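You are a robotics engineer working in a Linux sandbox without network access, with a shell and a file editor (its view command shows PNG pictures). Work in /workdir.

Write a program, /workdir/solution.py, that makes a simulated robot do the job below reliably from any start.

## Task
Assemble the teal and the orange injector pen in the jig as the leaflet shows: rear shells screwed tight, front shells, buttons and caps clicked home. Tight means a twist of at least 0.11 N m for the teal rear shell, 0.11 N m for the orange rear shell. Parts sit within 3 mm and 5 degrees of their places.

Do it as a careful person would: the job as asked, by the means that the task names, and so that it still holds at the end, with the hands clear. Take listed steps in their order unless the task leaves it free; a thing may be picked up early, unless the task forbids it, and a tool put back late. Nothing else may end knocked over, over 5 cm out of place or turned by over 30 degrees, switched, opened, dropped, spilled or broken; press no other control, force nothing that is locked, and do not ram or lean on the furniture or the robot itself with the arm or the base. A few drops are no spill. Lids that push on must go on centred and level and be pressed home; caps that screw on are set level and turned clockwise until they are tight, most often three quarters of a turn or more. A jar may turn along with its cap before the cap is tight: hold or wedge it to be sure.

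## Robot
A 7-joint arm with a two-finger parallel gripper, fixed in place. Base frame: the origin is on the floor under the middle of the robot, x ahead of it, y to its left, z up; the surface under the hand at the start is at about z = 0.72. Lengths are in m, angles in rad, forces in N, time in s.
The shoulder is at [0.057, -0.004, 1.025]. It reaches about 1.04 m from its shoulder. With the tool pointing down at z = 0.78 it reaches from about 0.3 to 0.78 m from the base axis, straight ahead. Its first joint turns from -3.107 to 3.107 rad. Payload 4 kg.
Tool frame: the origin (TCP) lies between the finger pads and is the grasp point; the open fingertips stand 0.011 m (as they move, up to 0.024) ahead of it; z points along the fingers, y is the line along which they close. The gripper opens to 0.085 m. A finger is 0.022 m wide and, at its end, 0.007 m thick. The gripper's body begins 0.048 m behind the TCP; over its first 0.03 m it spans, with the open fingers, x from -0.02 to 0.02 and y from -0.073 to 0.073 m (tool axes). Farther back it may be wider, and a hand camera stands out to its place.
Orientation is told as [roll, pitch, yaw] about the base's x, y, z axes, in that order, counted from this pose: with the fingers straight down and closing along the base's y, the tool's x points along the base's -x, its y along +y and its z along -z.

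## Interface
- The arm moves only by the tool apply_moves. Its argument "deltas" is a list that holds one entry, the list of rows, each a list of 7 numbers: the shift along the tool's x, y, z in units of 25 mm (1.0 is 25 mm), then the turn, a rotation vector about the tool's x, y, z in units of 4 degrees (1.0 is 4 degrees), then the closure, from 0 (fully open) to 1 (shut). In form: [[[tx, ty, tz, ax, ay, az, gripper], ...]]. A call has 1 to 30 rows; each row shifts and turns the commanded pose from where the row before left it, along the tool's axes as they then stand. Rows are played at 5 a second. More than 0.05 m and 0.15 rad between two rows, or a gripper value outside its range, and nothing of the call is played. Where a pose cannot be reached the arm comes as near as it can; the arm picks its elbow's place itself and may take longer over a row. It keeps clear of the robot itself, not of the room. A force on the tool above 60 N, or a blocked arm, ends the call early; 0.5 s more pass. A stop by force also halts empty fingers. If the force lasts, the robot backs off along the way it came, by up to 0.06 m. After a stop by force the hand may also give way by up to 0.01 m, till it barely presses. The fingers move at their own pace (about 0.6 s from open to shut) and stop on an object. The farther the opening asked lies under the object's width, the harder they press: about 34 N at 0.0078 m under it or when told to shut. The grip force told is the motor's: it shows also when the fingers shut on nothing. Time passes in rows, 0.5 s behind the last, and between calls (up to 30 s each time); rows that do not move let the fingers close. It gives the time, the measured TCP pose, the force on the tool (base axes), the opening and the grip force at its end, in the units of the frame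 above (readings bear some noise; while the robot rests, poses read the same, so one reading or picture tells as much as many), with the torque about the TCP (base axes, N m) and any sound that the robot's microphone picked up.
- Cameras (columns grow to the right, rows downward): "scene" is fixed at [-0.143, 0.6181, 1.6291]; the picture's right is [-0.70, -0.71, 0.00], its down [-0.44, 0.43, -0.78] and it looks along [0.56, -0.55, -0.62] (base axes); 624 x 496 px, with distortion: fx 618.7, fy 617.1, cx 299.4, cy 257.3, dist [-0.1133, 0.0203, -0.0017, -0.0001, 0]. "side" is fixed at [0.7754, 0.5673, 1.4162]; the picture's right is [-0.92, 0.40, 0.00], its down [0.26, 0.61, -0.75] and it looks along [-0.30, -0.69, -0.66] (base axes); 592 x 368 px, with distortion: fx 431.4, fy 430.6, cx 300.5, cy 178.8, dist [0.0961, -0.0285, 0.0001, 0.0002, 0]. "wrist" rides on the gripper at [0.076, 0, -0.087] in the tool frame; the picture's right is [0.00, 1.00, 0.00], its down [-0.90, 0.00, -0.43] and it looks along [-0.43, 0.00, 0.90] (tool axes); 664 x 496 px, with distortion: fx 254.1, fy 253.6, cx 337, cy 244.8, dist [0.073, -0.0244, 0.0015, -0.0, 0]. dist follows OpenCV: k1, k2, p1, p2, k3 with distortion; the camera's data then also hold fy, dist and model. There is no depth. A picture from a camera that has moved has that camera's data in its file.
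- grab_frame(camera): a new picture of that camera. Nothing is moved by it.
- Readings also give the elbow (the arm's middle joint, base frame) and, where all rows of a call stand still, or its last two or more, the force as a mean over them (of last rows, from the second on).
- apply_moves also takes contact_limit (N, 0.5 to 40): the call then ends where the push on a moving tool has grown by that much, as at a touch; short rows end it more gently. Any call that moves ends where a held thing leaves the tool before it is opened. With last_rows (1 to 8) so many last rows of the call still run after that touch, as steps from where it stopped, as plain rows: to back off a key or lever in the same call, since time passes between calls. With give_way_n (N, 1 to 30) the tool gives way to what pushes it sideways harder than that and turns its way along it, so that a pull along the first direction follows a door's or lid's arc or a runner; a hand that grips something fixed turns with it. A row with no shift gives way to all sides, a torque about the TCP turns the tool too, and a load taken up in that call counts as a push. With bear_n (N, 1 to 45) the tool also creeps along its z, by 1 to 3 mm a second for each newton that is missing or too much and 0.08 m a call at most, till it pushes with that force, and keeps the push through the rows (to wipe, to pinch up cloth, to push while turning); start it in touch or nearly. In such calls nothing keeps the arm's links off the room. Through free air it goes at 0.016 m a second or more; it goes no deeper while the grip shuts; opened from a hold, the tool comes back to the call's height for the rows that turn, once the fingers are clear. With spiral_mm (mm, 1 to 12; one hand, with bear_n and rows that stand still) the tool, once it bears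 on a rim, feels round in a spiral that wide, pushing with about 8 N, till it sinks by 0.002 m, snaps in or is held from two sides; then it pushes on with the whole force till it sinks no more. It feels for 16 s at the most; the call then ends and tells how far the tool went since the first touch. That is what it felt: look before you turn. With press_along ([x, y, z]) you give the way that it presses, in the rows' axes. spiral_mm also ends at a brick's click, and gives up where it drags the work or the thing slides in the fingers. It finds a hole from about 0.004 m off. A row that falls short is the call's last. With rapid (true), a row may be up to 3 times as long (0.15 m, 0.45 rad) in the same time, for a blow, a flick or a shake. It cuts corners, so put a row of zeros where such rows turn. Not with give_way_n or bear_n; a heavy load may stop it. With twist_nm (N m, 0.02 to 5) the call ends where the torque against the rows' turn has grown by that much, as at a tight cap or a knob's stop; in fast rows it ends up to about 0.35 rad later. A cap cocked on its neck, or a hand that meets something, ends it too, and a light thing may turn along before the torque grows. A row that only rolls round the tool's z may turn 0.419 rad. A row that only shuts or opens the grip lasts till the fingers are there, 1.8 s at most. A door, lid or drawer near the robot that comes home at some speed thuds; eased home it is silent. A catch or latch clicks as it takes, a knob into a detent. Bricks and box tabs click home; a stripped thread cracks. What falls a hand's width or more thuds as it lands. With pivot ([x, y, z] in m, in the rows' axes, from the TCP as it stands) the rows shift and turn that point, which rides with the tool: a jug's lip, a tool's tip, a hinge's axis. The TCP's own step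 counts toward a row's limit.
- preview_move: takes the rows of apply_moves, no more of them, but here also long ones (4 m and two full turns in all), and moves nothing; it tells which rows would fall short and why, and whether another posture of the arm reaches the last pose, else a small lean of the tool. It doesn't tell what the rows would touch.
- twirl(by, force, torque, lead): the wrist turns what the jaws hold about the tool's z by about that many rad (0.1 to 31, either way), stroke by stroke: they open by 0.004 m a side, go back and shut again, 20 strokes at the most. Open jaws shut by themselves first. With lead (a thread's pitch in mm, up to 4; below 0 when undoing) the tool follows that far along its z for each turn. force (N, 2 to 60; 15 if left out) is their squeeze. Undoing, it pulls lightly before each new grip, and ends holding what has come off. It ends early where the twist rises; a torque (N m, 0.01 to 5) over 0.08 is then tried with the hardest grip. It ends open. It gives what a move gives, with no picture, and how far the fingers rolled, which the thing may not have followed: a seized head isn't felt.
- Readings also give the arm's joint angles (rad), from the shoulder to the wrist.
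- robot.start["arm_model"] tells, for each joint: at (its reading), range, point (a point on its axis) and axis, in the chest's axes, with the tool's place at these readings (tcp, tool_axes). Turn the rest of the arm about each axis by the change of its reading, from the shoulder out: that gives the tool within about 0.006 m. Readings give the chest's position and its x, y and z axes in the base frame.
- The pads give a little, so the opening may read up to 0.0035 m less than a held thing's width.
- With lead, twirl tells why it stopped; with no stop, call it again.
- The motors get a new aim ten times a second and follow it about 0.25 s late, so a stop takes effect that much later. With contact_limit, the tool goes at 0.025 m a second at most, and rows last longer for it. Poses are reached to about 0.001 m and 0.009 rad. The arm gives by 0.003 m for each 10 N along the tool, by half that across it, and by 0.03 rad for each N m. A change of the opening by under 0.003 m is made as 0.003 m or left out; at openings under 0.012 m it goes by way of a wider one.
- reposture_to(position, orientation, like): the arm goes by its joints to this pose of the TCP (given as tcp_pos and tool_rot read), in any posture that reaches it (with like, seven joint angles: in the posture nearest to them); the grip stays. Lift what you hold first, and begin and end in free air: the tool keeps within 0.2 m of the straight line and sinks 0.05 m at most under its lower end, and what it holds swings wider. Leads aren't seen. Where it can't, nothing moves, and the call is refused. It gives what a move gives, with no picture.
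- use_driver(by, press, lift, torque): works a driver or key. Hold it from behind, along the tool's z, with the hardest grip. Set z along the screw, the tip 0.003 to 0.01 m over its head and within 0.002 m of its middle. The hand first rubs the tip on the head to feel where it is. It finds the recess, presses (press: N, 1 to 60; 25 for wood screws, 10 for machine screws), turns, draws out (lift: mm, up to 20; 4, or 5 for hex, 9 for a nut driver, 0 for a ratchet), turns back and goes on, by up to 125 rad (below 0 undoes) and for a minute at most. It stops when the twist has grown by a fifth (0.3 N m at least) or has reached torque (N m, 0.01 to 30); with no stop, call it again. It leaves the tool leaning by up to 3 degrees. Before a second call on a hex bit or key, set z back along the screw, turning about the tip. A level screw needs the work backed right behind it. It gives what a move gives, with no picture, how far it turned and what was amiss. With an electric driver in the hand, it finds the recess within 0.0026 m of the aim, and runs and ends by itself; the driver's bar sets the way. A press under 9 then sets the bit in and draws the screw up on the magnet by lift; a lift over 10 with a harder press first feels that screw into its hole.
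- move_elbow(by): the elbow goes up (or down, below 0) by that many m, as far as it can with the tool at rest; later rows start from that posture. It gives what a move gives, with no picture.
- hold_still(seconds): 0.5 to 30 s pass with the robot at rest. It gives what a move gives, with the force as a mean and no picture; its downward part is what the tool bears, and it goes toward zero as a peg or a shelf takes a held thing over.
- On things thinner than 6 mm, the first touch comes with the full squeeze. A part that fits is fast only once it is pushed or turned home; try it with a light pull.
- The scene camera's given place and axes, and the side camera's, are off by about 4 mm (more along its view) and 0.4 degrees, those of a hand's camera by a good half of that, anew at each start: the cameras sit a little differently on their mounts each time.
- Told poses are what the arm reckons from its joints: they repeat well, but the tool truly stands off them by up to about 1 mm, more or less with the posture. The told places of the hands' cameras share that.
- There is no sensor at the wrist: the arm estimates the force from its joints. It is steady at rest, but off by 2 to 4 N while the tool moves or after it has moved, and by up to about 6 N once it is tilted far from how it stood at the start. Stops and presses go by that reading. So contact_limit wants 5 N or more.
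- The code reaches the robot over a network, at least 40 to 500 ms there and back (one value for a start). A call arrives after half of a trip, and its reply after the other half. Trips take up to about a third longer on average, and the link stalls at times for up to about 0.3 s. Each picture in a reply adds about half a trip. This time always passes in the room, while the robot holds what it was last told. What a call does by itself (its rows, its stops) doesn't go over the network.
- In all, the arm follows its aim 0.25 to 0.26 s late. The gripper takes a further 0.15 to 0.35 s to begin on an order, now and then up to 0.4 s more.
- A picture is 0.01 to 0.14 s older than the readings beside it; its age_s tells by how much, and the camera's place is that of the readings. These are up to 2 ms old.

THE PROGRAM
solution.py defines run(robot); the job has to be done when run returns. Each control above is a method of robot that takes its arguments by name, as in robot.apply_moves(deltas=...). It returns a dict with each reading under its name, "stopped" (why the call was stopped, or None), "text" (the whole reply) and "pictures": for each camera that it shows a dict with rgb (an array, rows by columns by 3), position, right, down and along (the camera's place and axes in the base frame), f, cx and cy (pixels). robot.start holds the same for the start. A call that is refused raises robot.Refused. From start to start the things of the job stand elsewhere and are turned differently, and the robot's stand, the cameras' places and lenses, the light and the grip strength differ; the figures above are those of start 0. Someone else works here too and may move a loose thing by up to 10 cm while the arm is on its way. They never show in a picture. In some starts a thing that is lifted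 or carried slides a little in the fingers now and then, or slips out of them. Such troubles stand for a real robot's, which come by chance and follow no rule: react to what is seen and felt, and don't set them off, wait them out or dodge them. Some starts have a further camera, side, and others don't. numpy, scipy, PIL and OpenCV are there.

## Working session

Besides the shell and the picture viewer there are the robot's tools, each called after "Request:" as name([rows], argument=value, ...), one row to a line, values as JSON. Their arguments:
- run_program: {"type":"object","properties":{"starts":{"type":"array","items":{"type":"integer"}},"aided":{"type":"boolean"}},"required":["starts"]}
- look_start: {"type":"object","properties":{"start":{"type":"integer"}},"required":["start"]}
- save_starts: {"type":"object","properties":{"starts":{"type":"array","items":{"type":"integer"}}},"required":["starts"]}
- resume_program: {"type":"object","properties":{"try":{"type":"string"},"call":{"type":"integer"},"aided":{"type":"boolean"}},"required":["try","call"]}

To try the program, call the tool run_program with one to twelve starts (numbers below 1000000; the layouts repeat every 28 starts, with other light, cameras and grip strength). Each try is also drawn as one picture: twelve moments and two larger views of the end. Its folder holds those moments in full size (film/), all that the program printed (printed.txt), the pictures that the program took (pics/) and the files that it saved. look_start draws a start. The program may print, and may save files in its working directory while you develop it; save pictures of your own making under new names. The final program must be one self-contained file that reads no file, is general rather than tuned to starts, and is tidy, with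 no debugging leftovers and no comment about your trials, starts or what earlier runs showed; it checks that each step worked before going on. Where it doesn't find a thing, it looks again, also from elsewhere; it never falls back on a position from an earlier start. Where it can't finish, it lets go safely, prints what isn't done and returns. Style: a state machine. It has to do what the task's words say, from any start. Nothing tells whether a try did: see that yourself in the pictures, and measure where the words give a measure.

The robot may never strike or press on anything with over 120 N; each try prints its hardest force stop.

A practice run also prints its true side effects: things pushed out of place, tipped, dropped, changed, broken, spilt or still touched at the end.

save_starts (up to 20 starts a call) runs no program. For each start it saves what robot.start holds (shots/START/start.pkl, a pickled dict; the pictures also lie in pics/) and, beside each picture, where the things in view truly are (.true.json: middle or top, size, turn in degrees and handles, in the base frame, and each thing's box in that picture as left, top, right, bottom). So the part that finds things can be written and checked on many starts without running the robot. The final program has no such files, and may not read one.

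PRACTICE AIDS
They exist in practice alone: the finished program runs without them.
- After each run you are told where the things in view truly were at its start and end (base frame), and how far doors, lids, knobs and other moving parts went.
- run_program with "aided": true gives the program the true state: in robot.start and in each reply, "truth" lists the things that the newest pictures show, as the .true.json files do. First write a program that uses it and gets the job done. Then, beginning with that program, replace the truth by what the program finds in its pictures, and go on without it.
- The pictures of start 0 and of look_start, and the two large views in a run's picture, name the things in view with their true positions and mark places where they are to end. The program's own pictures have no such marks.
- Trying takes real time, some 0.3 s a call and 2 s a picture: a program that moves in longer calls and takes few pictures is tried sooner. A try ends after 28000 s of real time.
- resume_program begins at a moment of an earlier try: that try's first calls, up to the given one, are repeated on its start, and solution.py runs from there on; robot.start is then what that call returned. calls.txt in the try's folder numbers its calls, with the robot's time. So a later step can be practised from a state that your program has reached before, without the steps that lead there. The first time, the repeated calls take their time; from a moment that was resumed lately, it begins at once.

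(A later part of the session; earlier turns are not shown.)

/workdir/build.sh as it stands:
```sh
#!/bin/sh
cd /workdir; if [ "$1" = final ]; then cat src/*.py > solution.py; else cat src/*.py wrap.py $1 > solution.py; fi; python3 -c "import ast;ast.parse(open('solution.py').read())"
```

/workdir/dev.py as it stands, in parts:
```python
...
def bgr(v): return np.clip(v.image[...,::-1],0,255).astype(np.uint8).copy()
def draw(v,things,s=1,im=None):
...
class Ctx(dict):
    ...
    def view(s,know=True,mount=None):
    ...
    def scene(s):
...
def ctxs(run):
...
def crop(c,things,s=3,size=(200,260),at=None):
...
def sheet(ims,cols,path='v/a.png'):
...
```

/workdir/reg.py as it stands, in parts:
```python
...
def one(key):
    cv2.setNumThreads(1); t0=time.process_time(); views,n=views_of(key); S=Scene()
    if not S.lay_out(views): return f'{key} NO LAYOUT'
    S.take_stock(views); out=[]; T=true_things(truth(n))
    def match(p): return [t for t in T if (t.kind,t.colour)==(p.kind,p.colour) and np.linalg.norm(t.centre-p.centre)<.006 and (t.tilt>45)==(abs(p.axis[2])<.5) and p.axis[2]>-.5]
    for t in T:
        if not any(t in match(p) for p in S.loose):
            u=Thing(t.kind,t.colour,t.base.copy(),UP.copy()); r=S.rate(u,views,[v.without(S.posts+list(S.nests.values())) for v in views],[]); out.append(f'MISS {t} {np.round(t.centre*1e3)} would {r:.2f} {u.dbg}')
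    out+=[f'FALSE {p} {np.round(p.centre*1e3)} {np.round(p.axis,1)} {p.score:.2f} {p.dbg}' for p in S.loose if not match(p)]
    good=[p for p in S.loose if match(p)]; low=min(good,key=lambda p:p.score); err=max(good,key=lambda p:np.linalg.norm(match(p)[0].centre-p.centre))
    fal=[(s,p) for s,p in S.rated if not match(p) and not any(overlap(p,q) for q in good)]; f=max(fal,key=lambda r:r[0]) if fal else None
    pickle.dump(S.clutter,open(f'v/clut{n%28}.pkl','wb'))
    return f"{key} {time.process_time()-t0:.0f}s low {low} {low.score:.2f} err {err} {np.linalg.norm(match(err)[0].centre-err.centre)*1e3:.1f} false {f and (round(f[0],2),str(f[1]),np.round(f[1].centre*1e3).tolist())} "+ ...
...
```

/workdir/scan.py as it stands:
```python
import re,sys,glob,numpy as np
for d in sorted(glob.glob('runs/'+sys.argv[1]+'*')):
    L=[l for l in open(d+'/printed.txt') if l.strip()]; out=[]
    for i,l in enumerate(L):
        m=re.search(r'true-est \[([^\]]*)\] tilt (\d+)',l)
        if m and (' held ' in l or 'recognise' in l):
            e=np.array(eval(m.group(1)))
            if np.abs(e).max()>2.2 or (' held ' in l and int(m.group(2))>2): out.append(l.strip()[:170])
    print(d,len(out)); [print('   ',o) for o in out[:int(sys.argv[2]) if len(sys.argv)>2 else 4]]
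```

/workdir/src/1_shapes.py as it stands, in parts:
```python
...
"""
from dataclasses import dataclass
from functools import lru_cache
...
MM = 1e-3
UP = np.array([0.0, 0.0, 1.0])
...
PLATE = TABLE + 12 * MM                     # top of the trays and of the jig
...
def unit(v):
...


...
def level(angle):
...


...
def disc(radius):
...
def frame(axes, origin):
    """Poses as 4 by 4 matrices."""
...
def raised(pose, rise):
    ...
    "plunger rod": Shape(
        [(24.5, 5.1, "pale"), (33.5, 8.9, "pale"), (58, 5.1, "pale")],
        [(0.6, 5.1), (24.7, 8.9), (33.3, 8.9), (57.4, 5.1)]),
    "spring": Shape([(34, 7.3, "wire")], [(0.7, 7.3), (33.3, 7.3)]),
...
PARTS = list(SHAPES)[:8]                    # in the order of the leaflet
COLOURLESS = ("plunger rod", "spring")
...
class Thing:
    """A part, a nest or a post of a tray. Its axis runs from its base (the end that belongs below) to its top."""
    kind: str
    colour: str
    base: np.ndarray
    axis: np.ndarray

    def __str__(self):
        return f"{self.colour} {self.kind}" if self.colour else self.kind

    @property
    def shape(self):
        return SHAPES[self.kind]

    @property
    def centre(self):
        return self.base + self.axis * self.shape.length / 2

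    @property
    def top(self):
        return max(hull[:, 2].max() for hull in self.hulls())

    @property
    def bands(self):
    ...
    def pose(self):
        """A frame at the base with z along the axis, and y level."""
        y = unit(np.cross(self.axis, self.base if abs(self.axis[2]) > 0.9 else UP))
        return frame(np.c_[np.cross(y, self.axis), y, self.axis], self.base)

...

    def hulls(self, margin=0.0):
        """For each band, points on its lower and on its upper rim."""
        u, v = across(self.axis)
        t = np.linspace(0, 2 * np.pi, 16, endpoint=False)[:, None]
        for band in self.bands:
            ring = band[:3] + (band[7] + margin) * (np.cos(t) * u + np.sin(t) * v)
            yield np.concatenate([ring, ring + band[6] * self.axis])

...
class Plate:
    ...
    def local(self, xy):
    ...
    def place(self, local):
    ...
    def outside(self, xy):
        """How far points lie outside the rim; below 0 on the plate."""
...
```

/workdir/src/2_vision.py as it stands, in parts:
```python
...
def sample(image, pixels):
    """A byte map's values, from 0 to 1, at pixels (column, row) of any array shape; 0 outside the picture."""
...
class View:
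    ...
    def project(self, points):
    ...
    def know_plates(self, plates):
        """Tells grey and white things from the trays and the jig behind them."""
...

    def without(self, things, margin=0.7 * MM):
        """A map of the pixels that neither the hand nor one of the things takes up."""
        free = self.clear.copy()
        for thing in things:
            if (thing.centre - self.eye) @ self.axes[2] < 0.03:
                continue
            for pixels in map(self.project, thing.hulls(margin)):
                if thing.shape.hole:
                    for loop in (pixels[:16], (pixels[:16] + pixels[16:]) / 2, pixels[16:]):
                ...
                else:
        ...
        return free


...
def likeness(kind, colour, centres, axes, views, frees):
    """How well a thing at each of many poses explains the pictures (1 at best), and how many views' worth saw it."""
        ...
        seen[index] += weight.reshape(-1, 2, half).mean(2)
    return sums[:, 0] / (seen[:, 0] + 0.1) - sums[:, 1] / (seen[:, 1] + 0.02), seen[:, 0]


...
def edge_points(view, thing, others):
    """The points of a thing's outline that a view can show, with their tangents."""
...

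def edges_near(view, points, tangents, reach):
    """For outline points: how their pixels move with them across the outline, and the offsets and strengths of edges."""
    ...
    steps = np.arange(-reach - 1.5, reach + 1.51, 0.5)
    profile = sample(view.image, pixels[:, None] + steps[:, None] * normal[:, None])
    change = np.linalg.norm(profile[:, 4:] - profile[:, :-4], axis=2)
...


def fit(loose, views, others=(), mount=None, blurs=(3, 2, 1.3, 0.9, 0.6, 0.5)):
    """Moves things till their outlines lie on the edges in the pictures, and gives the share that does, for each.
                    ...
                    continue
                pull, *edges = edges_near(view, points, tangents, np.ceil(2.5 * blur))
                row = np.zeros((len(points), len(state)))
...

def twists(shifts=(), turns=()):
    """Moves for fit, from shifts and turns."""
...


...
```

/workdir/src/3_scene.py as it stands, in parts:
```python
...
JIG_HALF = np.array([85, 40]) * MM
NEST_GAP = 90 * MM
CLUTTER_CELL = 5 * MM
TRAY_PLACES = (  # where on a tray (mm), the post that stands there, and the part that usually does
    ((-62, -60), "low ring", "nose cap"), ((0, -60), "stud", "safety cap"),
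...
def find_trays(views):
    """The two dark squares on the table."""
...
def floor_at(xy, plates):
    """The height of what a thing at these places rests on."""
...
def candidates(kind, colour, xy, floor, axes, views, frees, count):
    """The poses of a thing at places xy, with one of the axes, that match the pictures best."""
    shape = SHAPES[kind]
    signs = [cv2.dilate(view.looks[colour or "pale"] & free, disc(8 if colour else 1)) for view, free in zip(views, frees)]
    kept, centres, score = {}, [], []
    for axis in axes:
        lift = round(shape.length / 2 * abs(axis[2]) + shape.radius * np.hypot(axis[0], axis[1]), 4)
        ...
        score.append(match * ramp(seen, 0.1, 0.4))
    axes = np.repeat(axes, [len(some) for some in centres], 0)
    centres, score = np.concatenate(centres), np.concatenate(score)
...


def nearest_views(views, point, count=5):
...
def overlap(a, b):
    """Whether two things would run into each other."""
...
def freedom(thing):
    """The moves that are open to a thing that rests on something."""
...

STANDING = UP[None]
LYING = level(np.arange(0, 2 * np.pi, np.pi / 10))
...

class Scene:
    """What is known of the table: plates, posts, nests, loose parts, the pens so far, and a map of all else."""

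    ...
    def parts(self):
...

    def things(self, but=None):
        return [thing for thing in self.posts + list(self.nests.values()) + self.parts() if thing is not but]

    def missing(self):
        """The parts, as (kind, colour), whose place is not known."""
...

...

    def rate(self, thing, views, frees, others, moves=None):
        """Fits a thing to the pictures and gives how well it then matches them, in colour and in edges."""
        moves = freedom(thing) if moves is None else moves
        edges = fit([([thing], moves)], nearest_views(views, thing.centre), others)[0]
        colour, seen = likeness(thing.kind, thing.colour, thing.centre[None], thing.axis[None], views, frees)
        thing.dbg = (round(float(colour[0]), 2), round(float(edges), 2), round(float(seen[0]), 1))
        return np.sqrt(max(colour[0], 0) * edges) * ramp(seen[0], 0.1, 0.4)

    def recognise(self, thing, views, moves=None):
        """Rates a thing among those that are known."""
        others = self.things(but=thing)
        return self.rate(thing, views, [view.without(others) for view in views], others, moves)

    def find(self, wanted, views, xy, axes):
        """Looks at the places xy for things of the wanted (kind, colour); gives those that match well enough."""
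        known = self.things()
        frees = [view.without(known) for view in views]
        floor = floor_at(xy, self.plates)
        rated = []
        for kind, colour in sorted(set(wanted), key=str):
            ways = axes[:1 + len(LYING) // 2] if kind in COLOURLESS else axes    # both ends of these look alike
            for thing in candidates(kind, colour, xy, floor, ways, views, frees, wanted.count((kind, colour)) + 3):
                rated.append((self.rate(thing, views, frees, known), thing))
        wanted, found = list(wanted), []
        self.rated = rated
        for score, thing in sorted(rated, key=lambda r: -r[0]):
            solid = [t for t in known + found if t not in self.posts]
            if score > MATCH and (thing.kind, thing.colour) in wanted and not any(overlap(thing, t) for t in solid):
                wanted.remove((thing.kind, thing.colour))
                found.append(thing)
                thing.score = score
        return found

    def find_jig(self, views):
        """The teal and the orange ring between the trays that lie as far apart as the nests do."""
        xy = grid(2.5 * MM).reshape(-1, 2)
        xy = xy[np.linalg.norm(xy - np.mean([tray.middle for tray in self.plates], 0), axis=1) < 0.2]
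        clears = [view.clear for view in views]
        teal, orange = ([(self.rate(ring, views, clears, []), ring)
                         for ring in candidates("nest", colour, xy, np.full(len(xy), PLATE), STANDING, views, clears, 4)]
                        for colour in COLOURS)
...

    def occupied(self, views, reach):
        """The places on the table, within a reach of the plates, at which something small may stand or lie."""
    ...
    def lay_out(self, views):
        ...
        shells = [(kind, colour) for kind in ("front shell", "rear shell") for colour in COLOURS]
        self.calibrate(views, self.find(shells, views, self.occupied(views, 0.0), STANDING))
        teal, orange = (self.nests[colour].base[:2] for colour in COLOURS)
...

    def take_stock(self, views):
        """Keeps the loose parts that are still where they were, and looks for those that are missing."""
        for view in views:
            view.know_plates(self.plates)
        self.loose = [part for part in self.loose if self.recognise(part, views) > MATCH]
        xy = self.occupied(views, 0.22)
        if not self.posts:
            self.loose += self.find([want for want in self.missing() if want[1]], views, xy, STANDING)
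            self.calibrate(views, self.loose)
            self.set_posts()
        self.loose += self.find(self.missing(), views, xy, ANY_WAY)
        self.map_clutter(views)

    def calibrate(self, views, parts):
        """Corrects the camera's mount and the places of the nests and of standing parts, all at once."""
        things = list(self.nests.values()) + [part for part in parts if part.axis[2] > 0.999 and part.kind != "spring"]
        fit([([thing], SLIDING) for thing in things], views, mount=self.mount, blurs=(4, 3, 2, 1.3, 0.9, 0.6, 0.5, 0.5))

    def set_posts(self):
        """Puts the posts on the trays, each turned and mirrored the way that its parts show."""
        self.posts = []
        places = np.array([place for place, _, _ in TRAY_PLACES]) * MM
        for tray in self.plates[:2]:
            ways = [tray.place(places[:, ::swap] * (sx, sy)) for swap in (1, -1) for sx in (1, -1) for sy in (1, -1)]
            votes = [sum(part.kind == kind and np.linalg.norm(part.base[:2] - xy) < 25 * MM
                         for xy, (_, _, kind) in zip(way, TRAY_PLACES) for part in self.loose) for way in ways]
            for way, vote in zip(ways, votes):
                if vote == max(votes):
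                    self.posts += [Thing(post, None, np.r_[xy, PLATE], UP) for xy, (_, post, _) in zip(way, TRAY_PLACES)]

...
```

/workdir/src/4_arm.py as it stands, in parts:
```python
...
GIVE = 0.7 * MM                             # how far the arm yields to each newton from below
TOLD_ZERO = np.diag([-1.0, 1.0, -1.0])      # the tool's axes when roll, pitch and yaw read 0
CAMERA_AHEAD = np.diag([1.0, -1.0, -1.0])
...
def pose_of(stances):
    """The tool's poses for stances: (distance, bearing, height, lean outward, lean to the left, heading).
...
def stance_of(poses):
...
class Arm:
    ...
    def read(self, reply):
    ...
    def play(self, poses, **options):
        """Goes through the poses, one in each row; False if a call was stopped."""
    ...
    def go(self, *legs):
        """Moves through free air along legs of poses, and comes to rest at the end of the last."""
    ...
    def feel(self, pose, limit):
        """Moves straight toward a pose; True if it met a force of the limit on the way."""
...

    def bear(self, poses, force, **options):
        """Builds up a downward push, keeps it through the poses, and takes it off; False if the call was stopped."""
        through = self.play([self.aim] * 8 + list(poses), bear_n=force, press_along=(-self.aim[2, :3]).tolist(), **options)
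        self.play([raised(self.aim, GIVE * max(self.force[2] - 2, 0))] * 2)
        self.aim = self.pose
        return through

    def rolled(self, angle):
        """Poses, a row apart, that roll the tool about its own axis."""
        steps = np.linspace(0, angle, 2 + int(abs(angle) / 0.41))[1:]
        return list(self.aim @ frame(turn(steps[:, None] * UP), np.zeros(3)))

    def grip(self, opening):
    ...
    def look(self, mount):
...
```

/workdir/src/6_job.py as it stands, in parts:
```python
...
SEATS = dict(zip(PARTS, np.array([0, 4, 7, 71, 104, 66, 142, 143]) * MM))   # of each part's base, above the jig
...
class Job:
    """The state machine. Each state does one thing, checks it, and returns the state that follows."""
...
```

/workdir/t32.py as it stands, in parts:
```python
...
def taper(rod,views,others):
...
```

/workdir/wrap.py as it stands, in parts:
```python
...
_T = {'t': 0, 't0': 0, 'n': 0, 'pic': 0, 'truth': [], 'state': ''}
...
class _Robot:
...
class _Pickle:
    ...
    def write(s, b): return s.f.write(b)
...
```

View /workdir/v/a.png

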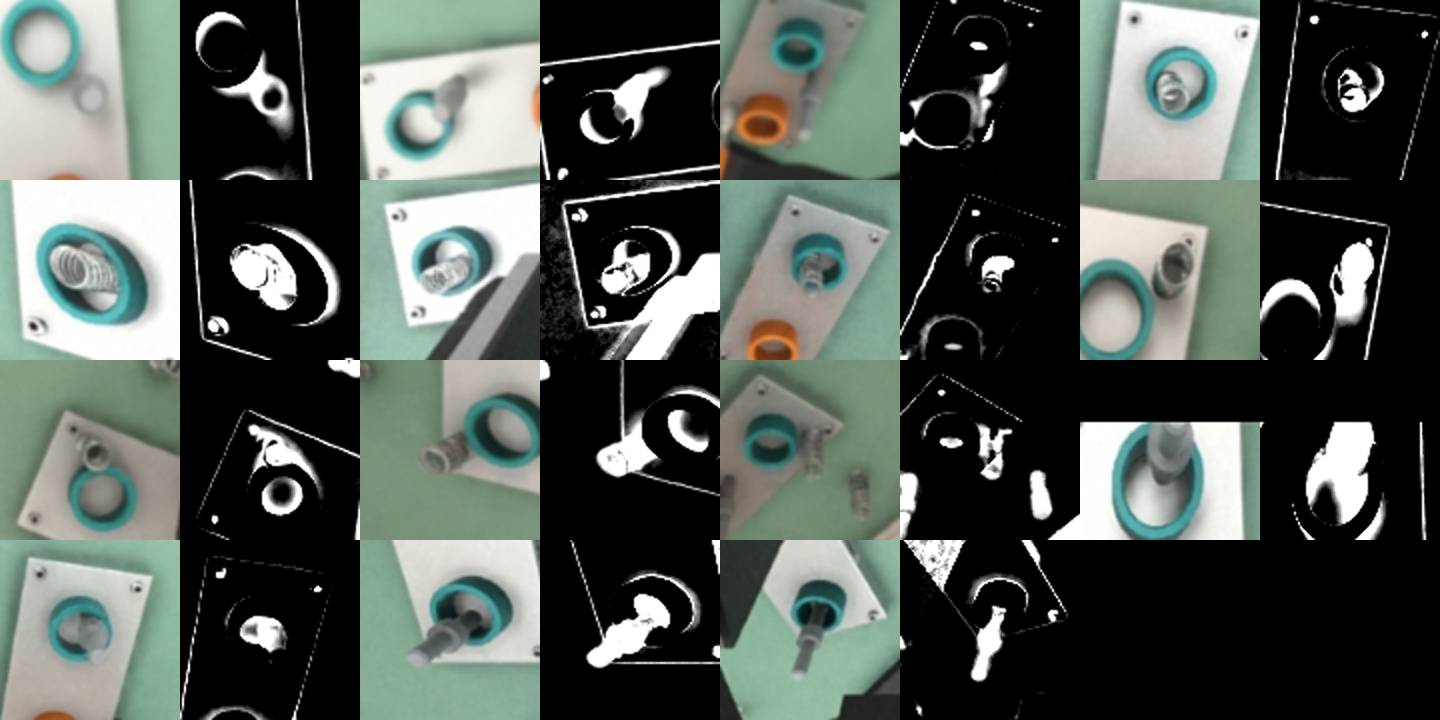

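```bash
cd /workdir && for s in 0 11 26 1 6; do echo == $s; grep -v '^$' runs/017_start$s/printed.txt | grep -E 'snap|click|crack|thud' | sed -E 's/p \[[^]]*\] //; s/stopped in.*//' | cut -c1-110| head -8; done; grep -v '^$' runs/017_start11/printed.txt | grep -E 'probe|pen .*\|.*' | sed -E 's/true-est \[[^]]*\]//g' | tail -32 | head -22 | cut -c1-120
cat > exp4.py <<'E'

def run(robot):
    j = Job(_Robot(robot)); _T['job'] = j; arm = j.arm; arm.aim_opening = 0.041
    c = np.array([0.5745, 0.14, 0.]); R = arm.pose[:3, :3]
    arm.go(frame(R, c + (0, 0, 0.85))); arm.grip(0.0)
    arm.heard = ''
    arm.feel(frame(R, c + (0, 0, 0.825)), 8); print('touch', arm.pose[2, 3], arm.opening)
    for f in (15, 25, 35):
        arm.bear([], f); print('bear', f, arm.heard, arm.pose[2, 3])
    arm.go(frame(R, c + (0, 0, 0.85)))
    arm.feel(frame(R, c + (0, 0, 0.825)), 8); print('touch', arm.pose[2, 3], arm.opening)
    arm.go(frame(R, c + (0, 0, 0.85)))
    print('\n' * 3000)
E
./build.sh exp4.py
```

```text
== 0
      call 107 t 161.9 rows 8 {'bear_n': 28} F [-4.5, -0.7, 24.7] Mz 0.13 w 28.2 ff 32.6 snap 
      call 128 t 189.6 rows 8 {'bear_n': 28} F [-9.8, 0.2, 29.1] Mz -0.05 w 28.2 ff 33.4 snap 
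      call 367 t 608.0 rows 8 {'bear_n': 12} F [-2.4, -2.9, 11.8] Mz -0.04 w 20.5 ff 33.9 snap 
      call 386 t 632.3 rows 8 {'bear_n': 12} F [-1.8, -1.5, 12.4] Mz -0.13 w 20.8 ff 33.8 snap 
      call 405 t 656.6 rows 8 {'bear_n': 12} F [-1.2, -1.6, 11.7] Mz -0.19 w 28.8 ff 33.5 snap 
      call 424 t 679.5 rows 8 {'bear_n': 12} F [-0.9, -1.4, 11.6] Mz -0.11 w 28.8 ff 27.6 snap 
== 11
      call 219 t 308.4 rows 8 {'bear_n': 28} F [-2.4, -2.8, 25.9] Mz -0.12 w 28.1 ff 27.0 snap 
      call 240 t 336.0 rows 8 {'bear_n': 28} F [-5.2, 0.4, 27.8] Mz 0.04 w 28.9 ff 27.9 snap 
      call 479 t 771.9 rows 8 {'bear_n': 12} F [2.3, -0.2, 12.1] Mz 0.01 w 20.8 ff 29.0 snap 
      call 498 t 796.1 rows 8 {'bear_n': 12} F [1.9, -0.9, 11.3] Mz -0.07 w 20.3 ff 28.3 snap 
      call 517 t 820.8 rows 8 {'bear_n': 12} F [1.3, 0.2, 11.2] Mz -0.05 w 28.3 ff 28.6 snap 
      call 536 t 844.0 rows 8 {'bear_n': 12} F [1.5, 0.1, 12.1] Mz -0.14 w 28.9 ff 28.4 snap 
== 26
      call 364 t 628.0 rows 21 {'bear_n': 40, 'twist_nm': 0.3} F [-1.9, -2.1, 5.0] Mz 0.06 w 28.3 ff 28.1 snap
      call 384 t 655.1 rows 2 {'contact_limit': 8} F [-0.3, -0.5, 8.3] Mz 0.21 w 20.8 ff 27.9 snap 
      call 403 t 679.0 rows 2 {'contact_limit': 8} F [0.6, 0.9, 7.1] Mz 0.08 w 20.8 ff 22.6 snap 
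      call 425 t 708.4 rows 8 {'bear_n': 28} F [-1.3, 0.1, 26.2] Mz 0.2 w 27.9 ff 27.1 snap 
      call 444 t 732.9 rows 8 {'bear_n': 12} F [-1.4, 0.9, 12.5] Mz 0.09 w 28.3 ff 27.4 snap 
== 1
      call 107 t 184.2 rows 8 {'bear_n': 28} F [-6.7, 1.4, 25.8] Mz 0.03 w 28.4 ff 36.0 snap 
      call 128 t 213.4 rows 8 {'bear_n': 28} F [-7.2, 2.1, 26.9] Mz -0.06 w 28.4 ff 36.3 snap 
== 6
      call 285 t 473.9 rows 8 {'bear_n': 28} F [-6.9, -1.8, 26.6] Mz -0.01 w 28.3 ff 35.6 snap 
      call 306 t 507.2 rows 8 {'bear_n': 28} F [-6.6, -1.2, 28.6] Mz 0.07 w 28.3 ff 35.3 snap 
   pic 141 pen [674.7, 40.2] share 0.58  tilt 0 yaw -73.0 |  tilt 0 yaw -49.0
   pic 142 pen [675.1, 40.5] share 0.55  tilt 0 yaw -73.0 |  tilt 0 yaw -49.0
      probe rear z 0.845 yaw 14.0 front -80.0 rel 94.0 tilt 0
      probe rear z 0.843 yaw 76.0 front -87.0 rel 163.0 tilt 0
      probe rear z 0.841 yaw 138.0 front -96.0 rel -126.0 tilt 0
      probe rear z 0.84 yaw -160.0 front 157.0 rel 43.0 tilt 0
      probe rear z 0.841 yaw -176.0 front 152.0 rel 32.0 tilt 1
      probe rear z 0.841 yaw 157.0 front 133.0 rel 24.0 tilt 1
   pic 143 pen [675.2, 40.7] share 0.54  tilt 0 yaw 133.0 |  tilt 0 yaw 157.0
   pic 149 pen [675.1, -49.9] share 0.55  tilt 0 yaw -56.0 |  tilt 0 yaw -15.0
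   pic 150 pen [675.6, -50.1] share 0.58  tilt 0 yaw -56.0 |  tilt 0 yaw -15.0
      probe rear z 0.845 yaw 46.0 front -62.0 rel 108.0 tilt 1
      probe rear z 0.843 yaw 106.0 front -71.0 rel 177.0 tilt 0
      probe rear z 0.842 yaw 167.0 front -82.0 rel -111.0 tilt 0
      probe rear z 0.84 yaw -132.0 front 168.0 rel 60.0 tilt 1
      probe rear z 0.841 yaw 133.0 front 91.0 rel 42.0 tilt 2
      probe rear z 0.843 yaw 128.0 front 87.0 rel 41.0 tilt 2
   pic 151 pen [675.3, -49.8] share 0.58  tilt 0 yaw 86.0 |  tilt 0 yaw 127.0
   pic 155 pen [675.1, 40.8] share 0.52  tilt 0 yaw 133.0 |  tilt 0 yaw 157.0
   pic 156 pen [675.0, 40.8] share 0.52  tilt 0 yaw 133.0 |  tilt 0 yaw 157.0
   pic 157 pen [674.8, 40.7] share 0.54  tilt 0 yaw 132.0 |  tilt 0 yaw 156.0
   pic 161 pen [674.8, -49.7] share 0.55  tilt 0 yaw 86.0 |  tilt 0 yaw 127.0
```

Request:
resume_program(try="runs/017_start26", call=128, aided=true)

```text
start 26: the program ran to its end; ended at 223 s after 12 calls; force stops 0; side effects: none; picture: runs/020_start26/film.png
truly, at the start (base frame, m): teal nose cap middle [0.491, 0.26, 0.748], turned -80.0 degrees; teal labelled syringe middle [0.651, 0.152, 0.761], turned -139.0 degrees; plunger rod middle [0.447, 0.046, 0.749], turned 30.0 degrees; drive spring middle [0.598, 0.2, 0.728], turned -172.0 degrees; orange nose cap middle [0.456, -0.099, 0.748], turned -78.0 degrees; orange labelled syringe middle [0.684, -0.26, 0.761], turned -142.0 degrees; plunger rod middle [0.514, 0.174, 0.749], turned -24.0 degrees; drive spring middle [0.57, 0.08, 0.749], turned -8.0 degrees; teal front shell middle [0.531, 0.389, 0.767], turned -80.0 degrees; teal rear shell middle [0.592, 0.4, 0.774], turned -80.0 degrees; teal trigger button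 middle [0.47, 0.378, 0.74], turned -80.0 degrees; teal safety cap middle [0.552, 0.271, 0.743], turned -80.0 degrees; orange front shell middle [0.542, -0.204, 0.767], turned -78.0 degrees; orange rear shell middle [0.602, -0.191, 0.774], turned -78.0 degrees; orange trigger button middle [0.482, -0.199, 0.74], turned 66.0 degrees; orange safety cap middle [0.517, -0.086, 0.743], turned -78.0 degrees
truly, at the end (base frame, m): teal nose cap middle [0.576, 0.14, 0.748], turned -91.0 degrees; teal labelled syringe middle [0.651, 0.152, 0.761], turned -139.0 degrees; plunger rod middle [0.447, 0.046, 0.749], turned 30.0 degrees; drive spring middle [0.428, 0.161, 0.737], turned -91.0 degrees; orange nose cap middle [0.575, 0.05, 0.748], turned -60.0 degrees; orange labelled syringe middle [0.684, -0.26, 0.761], turned -142.0 degrees; plunger rod middle [0.514, 0.174, 0.749], turned -24.0 degrees; drive spring middle [0.381, -0.242, 0.737], turned -49.0 degrees; teal front shell middle [0.576, 0.14, 0.771], turned -90.0 degrees; teal rear shell middle [0.592, 0.4, 0.774], turned -80.0 degrees; teal trigger button middle [0.47, 0.378, 0.74], turned -80.0 degrees; teal safety cap middle [0.552, 0.271, 0.743], turned -80.0 degrees; orange front shell middle [0.542, -0.204, 0.767], turned -78.0 degrees; orange rear shell middle [0.602, -0.191, 0.774], turned -78.0 degrees; orange trigger button middle [0.482, -0.199, 0.74], turned 66.0 degrees; orange safety cap middle [0.517, -0.086, 0.743], turned -78.0 degrees
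```

```bash
cd /workdir && grep -v '^$' runs/020_start26/printed.txt | cut -c1-150
```

```text
      call 2 t 207.1 rows 1 {} p [573.8, 140.3, 849.5] F [0.1, 0.8, 0.8] Mz 0.11 w 0.0 ff 16.6  
      call 3 t 208.9 rows 2 {'contact_limit': 8} p [574.4, 141.0, 831.2] F [-0.3, 0.9, 4.8] Mz 0.14 w 0.0 ff 17.6  stopped in row 2: the force on the 
touch 0.8312 0.0
      call 4 t 211.1 rows 8 {'bear_n': 15} p [575.8, 141.0, 830.8] F [-1.3, 0.7, 14.1] Mz 0.18 w 0.0 ff 17.8  
bear 15  0.8321
      call 6 t 214.3 rows 8 {'bear_n': 25} p [576.4, 141.2, 829.3] F [-5.6, 0.1, 25.2] Mz 0.15 w 0.0 ff 17.8 snap 
bear 25 snap 0.832
      call 8 t 217.4 rows 8 {'bear_n': 35} p [575.7, 141.3, 829.4] F [-8.4, -0.9, 35.2] Mz 0.16 w 0.0 ff 18.2  
bear 35 snap 0.832
      call 11 t 221.6 rows 2 {'contact_limit': 8} p [575.1, 140.3, 830.1] F [-0.6, 0.0, 3.5] Mz 0.07 w 0.0 ff 17.7  stopped in row 2: the force on the
touch 0.8301 0.0
```

```bash
cd /workdir && grep -v '^$' runs/017_start11/printed.txt | grep -E '^screw' ; python3 - <<'E'
s=open('/workdir/src/4_arm.py').read()
old=s[s.index("    def bear(self"):s.index("    def rolled")]
new='''    def bear(self, poses, force, **options):
        """Builds up a downward push, keeps it through the poses, and takes it off; False if the call was stopped."""
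        way = -UP - SPLAY * unit(self.aim[:3, 3] * (1, 1, 0))
        through = self.play([self.aim] * 8 + list(poses), bear_n=force,
                            press_along=(unit(way) @ self.aim[:3, :3]).tolist(), **options)
        back = -way * GIVE * max(self.force[2] - 2, 0)
        self.play([frame(self.aim[:3, :3], self.aim[:3, 3] + back)] * 2)
        self.aim = self.pose
        return through

'''
s=s.replace(old,new).replace("TOLD_ZERO =","SPLAY = 0.13                                # how far outward it then yields, as a share of that\nTOLD_ZERO =",1)
open('/workdir/src/4_arm.py','w').write(s)
E
cat > exp5.py <<'E'

def run(robot):
    j = Job(_Robot(robot)); _T['job'] = j; arm = j.arm; arm.aim_opening = 0.041; j.todo = [('rear shell', 'teal')]
    c = np.array([0.6748, 0.0403, 0.]); d, b = np.linalg.norm(c), np.arctan2(c[1], c[0]); arm.look(np.zeros(6))
    P = lambda z, h: pose_of((d, b, z, 0, 0, h))
    arm.go(raised(arm.aim, 0.02)); arm.grip(0.023)
    arm.go([P(0.935, h) for h in np.linspace(stance_of(arm.pose[None])[0, 5], 2.6, 9)])
    for force, sweep in ((12, 5.2), (25, 5.2), (25, 5.2), (25, 5.2), (38, 2.0)):
        arm.feel(P(0.893, 2.6), 6); print('touch', arm.pose[2, 3])
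        arm.grip(0.0)
        arm.bear(arm.rolled(sweep), force, **({'twist_nm': 0.5} if force > 30 else {}))
        arm.grip(0.023)
        arm.play([raised(arm.aim, 0.004)])
        arm.play(arm.rolled(2.6 - stance_of(arm.aim[None])[0, 5]) * 1 if False else arm.rolled(stance_of(arm.aim[None])[0, 5] - 2.6))
        arm.go(P(arm.aim[2, 3], 2.6))
    arm.feel(P(0.893, 2.6), 6); print('touch', arm.pose[2, 3])
    arm.go(P(0.95, 2.6))
    print('\n' * 3000)
E
./build.sh exp5.py
```

```text
screw [call 363 t 496.9 cpu 66] 
screw [call 422 t 636.9 cpu 69] 
```

Request:
resume_program(try="runs/017_start11", call=363, aided=true)

```text
start 11: the program ran to its end; ended at 619 s after 51 calls; force stops 0; side effects: none; picture: runs/021_start11/film.png
truly, at the start (base frame, m): teal nose cap middle [0.572, 0.12, 0.748], turned -58.0 degrees; teal labelled syringe middle [0.678, -0.044, 0.773], turned -35.0 degrees; plunger rod middle [0.721, -0.042, 0.749], turned 156.0 degrees; drive spring middle [0.823, 0.149, 0.737], turned -147.0 degrees; orange nose cap middle [0.614, -0.165, 0.748], turned -73.0 degrees; orange labelled syringe middle [0.55, -0.228, 0.761], turned -176.0 degrees; plunger rod middle [0.68, 0.047, 0.761], turned 70.0 degrees; drive spring middle [0.626, -0.36, 0.737], turned -168.0 degrees; teal front shell middle [0.56, 0.254, 0.767], turned -58.0 degrees; teal rear shell middle [0.613, 0.287, 0.774], turned -58.0 degrees; teal trigger button middle [0.509, 0.203, 0.74], turned -122.0 degrees; teal safety cap middle [0.625, 0.153, 0.743], turned -58.0 degrees; orange front shell middle [0.707, -0.262, 0.767], turned -73.0 degrees; orange rear shell middle [0.767, -0.245, 0.774], turned -73.0 degrees; orange trigger button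 middle [0.629, -0.266, 0.74], turned 6.0 degrees; orange safety cap middle [0.673, -0.147, 0.743], turned -73.0 degrees
truly, at the end (base frame, m): teal nose cap middle [0.675, 0.04, 0.748], turned 106.0 degrees; teal labelled syringe middle [0.675, 0.04, 0.78], turned 110.0 degrees; plunger rod middle [0.675, -0.05, 0.832], turned 156.0 degrees; drive spring middle [0.676, 0.041, 0.853], turned -62.0 degrees; orange nose cap middle [0.674, -0.05, 0.748], turned -60.0 degrees; orange labelled syringe middle [0.674, -0.05, 0.78], turned -158.0 degrees; plunger rod middle [0.675, 0.041, 0.832], turned -154.0 degrees; drive spring middle [0.675, -0.05, 0.853], turned 128.0 degrees; teal front shell middle [0.675, 0.04, 0.771], turned 64.0 degrees; teal rear shell middle [0.675, 0.04, 0.84], turned 88.0 degrees; teal trigger button middle [0.509, 0.203, 0.74], turned -122.0 degrees; teal safety cap middle [0.625, 0.153, 0.743], turned -58.0 degrees; orange front shell middle [0.674, -0.05, 0.771], turned -56.0 degrees; orange rear shell middle [0.767, -0.245, 0.774], turned -73.0 degrees; orange trigger button middle [0.629, -0.266, 0.74], turned 6.0 degrees; orange safety cap middle [0.673, -0.147, 0.743], turned -73.0 degrees
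```

```bash
cd /workdir && grep -v '^$' runs/021_start11/printed.txt | grep -E 'touch|probe|bear_n' | cut -c1-150
```

```text
touch 0.9045
      call 7 t 518.6 rows 21 {'bear_n': 12} p [674.7, 39.7, 902.7] F [1.7, -0.2, 12.8] Mz 0.01 w 15.6 ff 33.2  
      probe rear z 0.845 yaw 14.0 front -83.0 rel 97.0 tilt 0
touch 0.9028
      call 15 t 541.6 rows 21 {'bear_n': 25} p [676.1, 39.6, 900.8] F [0.7, -1.7, 24.0] Mz 0.05 w 15.6 ff 35.8  
      probe rear z 0.843 yaw 78.0 front -91.0 rel 169.0 tilt 1
touch 0.9009
      call 23 t 565.0 rows 21 {'bear_n': 25} p [675.2, 40.7, 899.0] F [0.5, -1.7, 25.2] Mz 0.24 w 15.6 ff 35.7  
      probe rear z 0.841 yaw 140.0 front -99.0 rel -121.0 tilt 1
touch 0.8993
      call 31 t 589.1 rows 21 {'bear_n': 25} p [675.9, 40.3, 897.9] F [1.1, -0.1, 24.3] Mz 0.01 w 15.6 ff 36.3  
      probe rear z 0.84 yaw -158.0 front 170.0 rel 32.0 tilt 1
touch 0.8984
      call 39 t 608.4 rows 13 {'bear_n': 38, 'twist_nm': 0.5} p [675.5, 41.5, 897.8] F [0.6, -2.1, 38.2] Mz -0.05 w 15.6 ff 36.4  
      probe rear z 0.84 yaw 88.0 front 64.0 rel 24.0 tilt 0
touch 0.8984
```

```bash
cd /workdir
cat > t34.py <<'E'
from dev import *
ims=[]
for run in ('016_start0','016_start7','017_start26','017_start11'):
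    C=ctxs(run); k=0
    for c in C.values():
        if c.state=='grasp' and c.held.kind=='spring' and k<2:
            k+=1
            for d in (C[c.pic-1],):
                p=c.move.part; tr=min((t for t in d.truth if t['name']=='drive spring'),key=lambda t:np.linalg.norm(t['centre']-p.centre))
                im=crop(d,[p],5,(70,80)); v=d.view(False)
                q=Thing('spring',None,np.array(tr['centre'])-p.axis*.017,p.axis); a=(v.project(np.array([q.base,q.base+q.axis*.034]))-v.project(p.centre[None]))*5+(175,200)
                cv2.line(im,np.int32(a[0]),np.int32(a[1]),(0,0,255),1); ims.append(im)
sheet(ims,4)
E
OMP_NUM_THREADS=1 python3 t34.py
```

```text
(no output)
```

View /workdir/v/a.png

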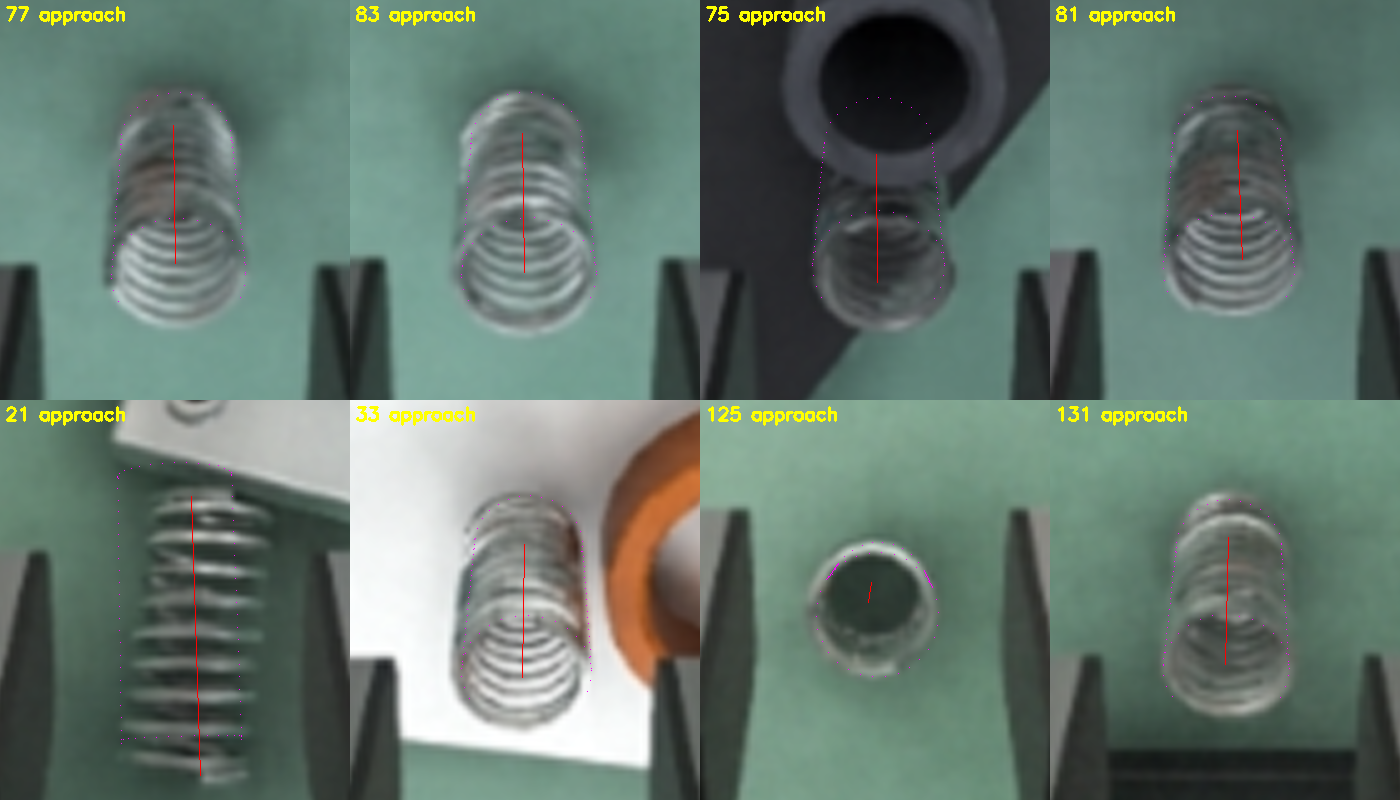

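```bash
cd /workdir && cp -r src src_v1 && python3 - <<'E'
def sub(path, a, b, new):
    s=open(path).read(); i=s.index(a); j=s.index(b,i) if b else len(s); open(path,'w').write(s[:i]+new+s[j:])
def rep(path, a, b):
    s=open(path).read(); assert a in s, a; open(path,'w').write(s.replace(a,b))
P='src/1_shapes.py'
rep(P,"""[(24.5, 5.1, "pale"), (33.5, 8.9, "pale"), (58, 5.1, "pale")],
        [(0.6, 5.1), (24.7, 8.9), (33.3, 8.9), (57.4, 5.1)]),""","""[(24.5, 5.2, "pale"), (33.5, 8.9, "pale"), (58, 5.2, "pale")],
        [(0.6, 5.2), (24.7, 8.9), (33.3, 8.9), (57.4, 5.2)]),""")
rep(P,"""    @property
    def top(self):""","""    @property
    def lying(self):
        return abs(self.axis[2]) < 0.9

    @property
    def top(self):""")
rep(P,"""self.base if abs(self.axis[2]) > 0.9 else UP""","""UP if self.lying else self.base""")
rep(P,"""    def hulls(self, margin=0.0):""","""    def flip(self):
        self.base, self.axis = self.base + self.axis * self.shape.length, -self.axis

    def hulls(self, margin=0.0):""")
P='src/2_vision.py'
rep(P,"""    return sums[:, 0] / (seen[:, 0] + 0.1) - sums""","""    return (sums[:, 0] + 0.03) / (seen[:, 0] + 0.1) - sums""")
rep(P,"""def edges_near(view, points, tangents, reach):""","""def edges_near(view, image, points, tangents, reach):""")
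rep(P,"""    profile = sample(view.image, pixels""","""    profile = sample(image, pixels""")
rep(P,"""                pull, *edges = edges_near(view, points, tangents, np.ceil(2.5 * blur))""","""                image = view.coils if thing.kind == "spring" and thing.lying else view.image
                pull, *edges = edges_near(view, image, points, tangents, np.ceil(2.5 * blur))""")
rep(P,"""    def without(self, things""","""    @property
    def coils(self):
        \"\"\"A picture of pale things in which the gaps between a spring's coils are closed.\"\"\"
        return cv2.merge([cv2.morphologyEx(self.looks["pale"], cv2.MORPH_CLOSE, disc(3.5))] * 2)

    def without(self, things""")
rep(P,"""def twists(shifts""","""def taper(rod, views, others):
    \"\"\"How much thicker a rod's lower stem looks than its upper one.\"\"\"
    total = weight = 0.0
    for view in views:
        points, tangents = edge_points(view, rod, others)
        along = (points - rod.centre) @ rod.axis
        out = unit(points - rod.centre - along[:, None] * rod.axis)
        side = np.sign(np.cross(out, view.eye - points) @ rod.axis)
        stem = (abs(tangents @ rod.axis) > 0.9) & (abs(abs(along) - 17 * MM) < 9 * MM)
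        flanks = [stem & (np.sign(along) == end) & (side == s) for end in (-1, 1) for s in (-1, 1)]
        if min(flank.sum() for flank in flanks) > 3:
            pull, offsets, strengths, _ = edges_near(view, view.image, points, tangents, 2)
            best = np.arange(len(points)), (strengths * np.exp(-offsets ** 2 / 3)).argmax(1)
            scale = (pull * out).sum(1)
            trust = min((strengths[best] * scale ** 2)[flank].sum() for flank in flanks)
            total += trust * np.dot([np.median(offsets[best][flank] / scale[flank]) for flank in flanks], (1, 1, -1, -1))
            weight += trust
    return total / (weight + 1)


def twists(shifts""")
P='src/3_scene.py'
rep(P,"""    signs = [cv2.dilate(view.looks[colour or "pale"] & free, disc(8 if colour else 1)) for view, free in zip(views, frees)]""",
"""    spread = disc(8 + shape.hole / MM if colour else 1)
    signs = [cv2.dilate(view.looks[colour or "pale"] & free, spread) for view, free in zip(views, frees)]""")
sub(P,"STANDING = UP[None]","class Scene:",'''AXES = {"standing": UP[None], "lying": level(np.arange(0, 2 * np.pi, np.pi / 10)), "inverted": -UP[None]}
ODDS = {"standing": 1.0, "lying": 0.85, "inverted": 0.85}
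MATCH = 0.36                                # the least rating of a thing that is found
STILL_THERE = 0.25                          # and of one that is seen where it is expected


''')
rep(P,"np.full(len(xy), PLATE), STANDING, views","np.full(len(xy), PLATE), UP[None], views")
rep(P,"self.occupied(views, 0.0), STANDING))",'self.occupied(views, 0.0), ["standing"]))')
sub(P,"    def things(self, but","    def missing",'''    def things(self, *but):
        return [thing for thing in self.posts + list(self.nests.values()) + self.parts() if thing not in but]

    def seat(self, kind, colour):
        """A part as it is to sit in a pen."""
        return Thing(kind, None if kind in COLOURLESS else colour, self.nests[colour].base + SEATS[kind] * UP, UP)

''')
rep(P,"NEST_GAP = 90 * MM\n","NEST_GAP = 90 * MM\nSEATS = dict(zip(PARTS, np.array([0, 4, 7, 71, 104, 66, 142, 143]) * MM))   # of each part's base, above the jig\n")
sub(P,"    def rate(self","    def find_jig",'''    def rate(self, thing, views, frees, others, moves=None):
        """Fits a thing to the pictures and gives how well it then matches them, in colour and in edges."""
        moves = freedom(thing) if moves is None else moves
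        edges = fit([([thing], moves)], nearest_views(views, thing.centre), others)[0]
        colour, seen = likeness(thing.kind, thing.colour, thing.centre[None], thing.axis[None], views, frees)
        thing.dbg = (round(float(colour[0]), 2), round(float(edges), 2), round(float(seen[0]), 1))
        return np.sqrt(max(colour[0], 0) * edges)

    def recognise(self, thing, views, moves=None):
        """Rates a thing among those that are known."""
        others = self.things(thing)
        return self.rate(thing, views, [view.without(others) for view in views], others, moves)

    def find(self, wanted, views, xy, postures):
        """Looks at the places xy for things of the wanted (kind, colour); gives those that match well enough."""
        known = self.things()
        frees = [view.without(known) for view in views]
        floor = floor_at(xy, self.plates)
        rated = []
        for (kind, colour), posture in product(sorted(set(wanted), key=str), postures):
            axes = AXES[posture]
            if kind in COLOURLESS:          # both ends of these look alike
                axes = axes[axes @ (0.01, 1, 1) > 0]
            for thing in candidates(kind, colour, xy, floor, axes, views, frees, wanted.count((kind, colour)) + 2):
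                rating = self.rate(thing, views, frees, known)
                if rating > MATCH:
                    rated.append((rating * ODDS[posture], thing))
        wanted, found = list(wanted), []
        self.rated = rated
        for score, thing in sorted(rated, key=lambda r: -r[0]):
            solid = [t for t in known + found if t not in self.posts]
            if (thing.kind, thing.colour) in wanted and not any(overlap(thing, t) for t in solid):
                wanted.remove((thing.kind, thing.colour))
                found.append(thing)
                thing.score = score
        return found

''')
rep(P,"""    kept, centres, score = {}, [], []
""","""    kept, centres, score = {}, [np.zeros((0, 3))], [[]]
""")
rep(P,"np.repeat(axes, [len(some) for some in centres], 0)","np.repeat(axes, [len(some) for some in centres[1:]], 0)")
sub(P,"    def take_stock","    def calibrate",'''    def take_stock(self, views):
        """Keeps the loose parts that are still where they were, and looks for those that are missing."""
        for view in views:
            view.know_plates(self.plates)
        self.loose = [part for part in self.loose if self.recognise(part, views) > MATCH]
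        xy = self.occupied(views, 0.22)
        if not self.posts:
            self.loose += self.find([want for want in self.missing() if want[1]], views, xy, ["standing"])
            self.calibrate(views, self.loose)
            self.set_posts()
        self.loose += self.find(self.missing(), views, xy, AXES)
        if self.missing():
            self.loose += self.find(self.missing(), views, self.occupied(views, 1.0), AXES)
        for part in self.loose:
            if part.kind == "plunger rod" and part.lying and taper(part, views, self.things(part)) < 0:
                part.flip()

    def follow_trays(self, views):
        """Moves a tray that has been pushed, and its posts, to where it is now."""
        for seen in find_trays(views):
            tray = min(self.plates[:2], key=lambda plate: np.linalg.norm(plate.middle - seen.middle))
            seen.heading = tray.heading + (seen.heading - tray.heading + np.pi / 4) % (np.pi / 2) - np.pi / 4
            if np.linalg.norm(seen.middle - tray.middle) > 5 * MM or abs(seen.heading - tray.heading) > 0.06:
                for post in self.posts:
                    if tray.outside(post.base[:2]) < 0:
                        post.base[:2] = seen.place(tray.local(post.base[:2]))
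                tray.middle, tray.heading = seen.middle, seen.heading

''')
E
sed -i 's/    S.take_stock(views); out=\[\]/    S.take_stock(views); S.map_clutter(views); out=[]/' reg.py
sed -i 's/^from dataclasses import dataclass/from dataclasses import dataclass/' src/1_shapes.py
OMP_NUM_THREADS=1 python3 reg.py '01[67]_*'
```

```text
016_start0 31s low plunger rod 0.58 err spring 1.8 false None 
016_start2 32s low plunger rod 0.52 err spring 1.3 false None 
016_start7 33s low spring 0.57 err spring 2.3 false None 
017_start0 29s low plunger rod 0.59 err spring 1.8 false ((0.31), 'spring', [626.0, -94.0, 737.0]) 
017_start1 33s low plunger rod 0.42 err spring 1.5 false None 
017_start11 33s low plunger rod 0.53 err spring 1.6 false None 
017_start15 37s low spring 0.56 err spring 1.8 false None 
017_start16 32s low spring 0.44 err spring 2.0 false None 
017_start20 35s low spring 0.47 err spring 2.0 false None 
017_start24 35s low plunger rod 0.49 err orange rear shell 2.2 false None 
017_start26 32s low spring 0.33 err spring 5.3 false None 
017_start3 29s low spring 0.47 err spring 1.3 false None 
017_start6 32s low spring 0.52 err plunger rod 1.3 false None 
```

```bash
cd /workdir && cat > t35.py <<'E'
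from reg import *
ims=[]
for key,p,yaw,extra in (('017_start26',(.598,.2,.728),-172,[20,21]),('017_start16',(.413,-.336,.728),105,[])):
    C=ctxs(key); first=next(c for c in C.values() if c.state!='survey'); S=[C[k] for k in range(first.pic-19,first.pic)]
    sc=first.scene(); views=[c.view(False,sc.mount) for c in S]; p=np.array(p); ax=level(np.radians(yaw-90.)); t=Thing('spring',None,p-ax*.017,ax)
    for v in (nearest_views(views,p,8)[:6-len(extra)]+[C[k].view() for k in extra]):
        v.know_plates(sc.plates); x,y=np.int32(v.project(p[None])[0])
        for im in (bgr(v),cv2.cvtColor(v.looks['pale'],cv2.COLOR_GRAY2BGR)):
            im=draw(v,[t],3,cv2.resize(im,None,fx=3,fy=3,interpolation=cv2.INTER_CUBIC))
            ims.append(cv2.copyMakeBorder(im,105,105,105,105,0)[3*y:3*y+210,3*x:3*x+210])
sheet(ims,6)
E
OMP_NUM_THREADS=1 python3 t35.py
```

```text
(no output)
```

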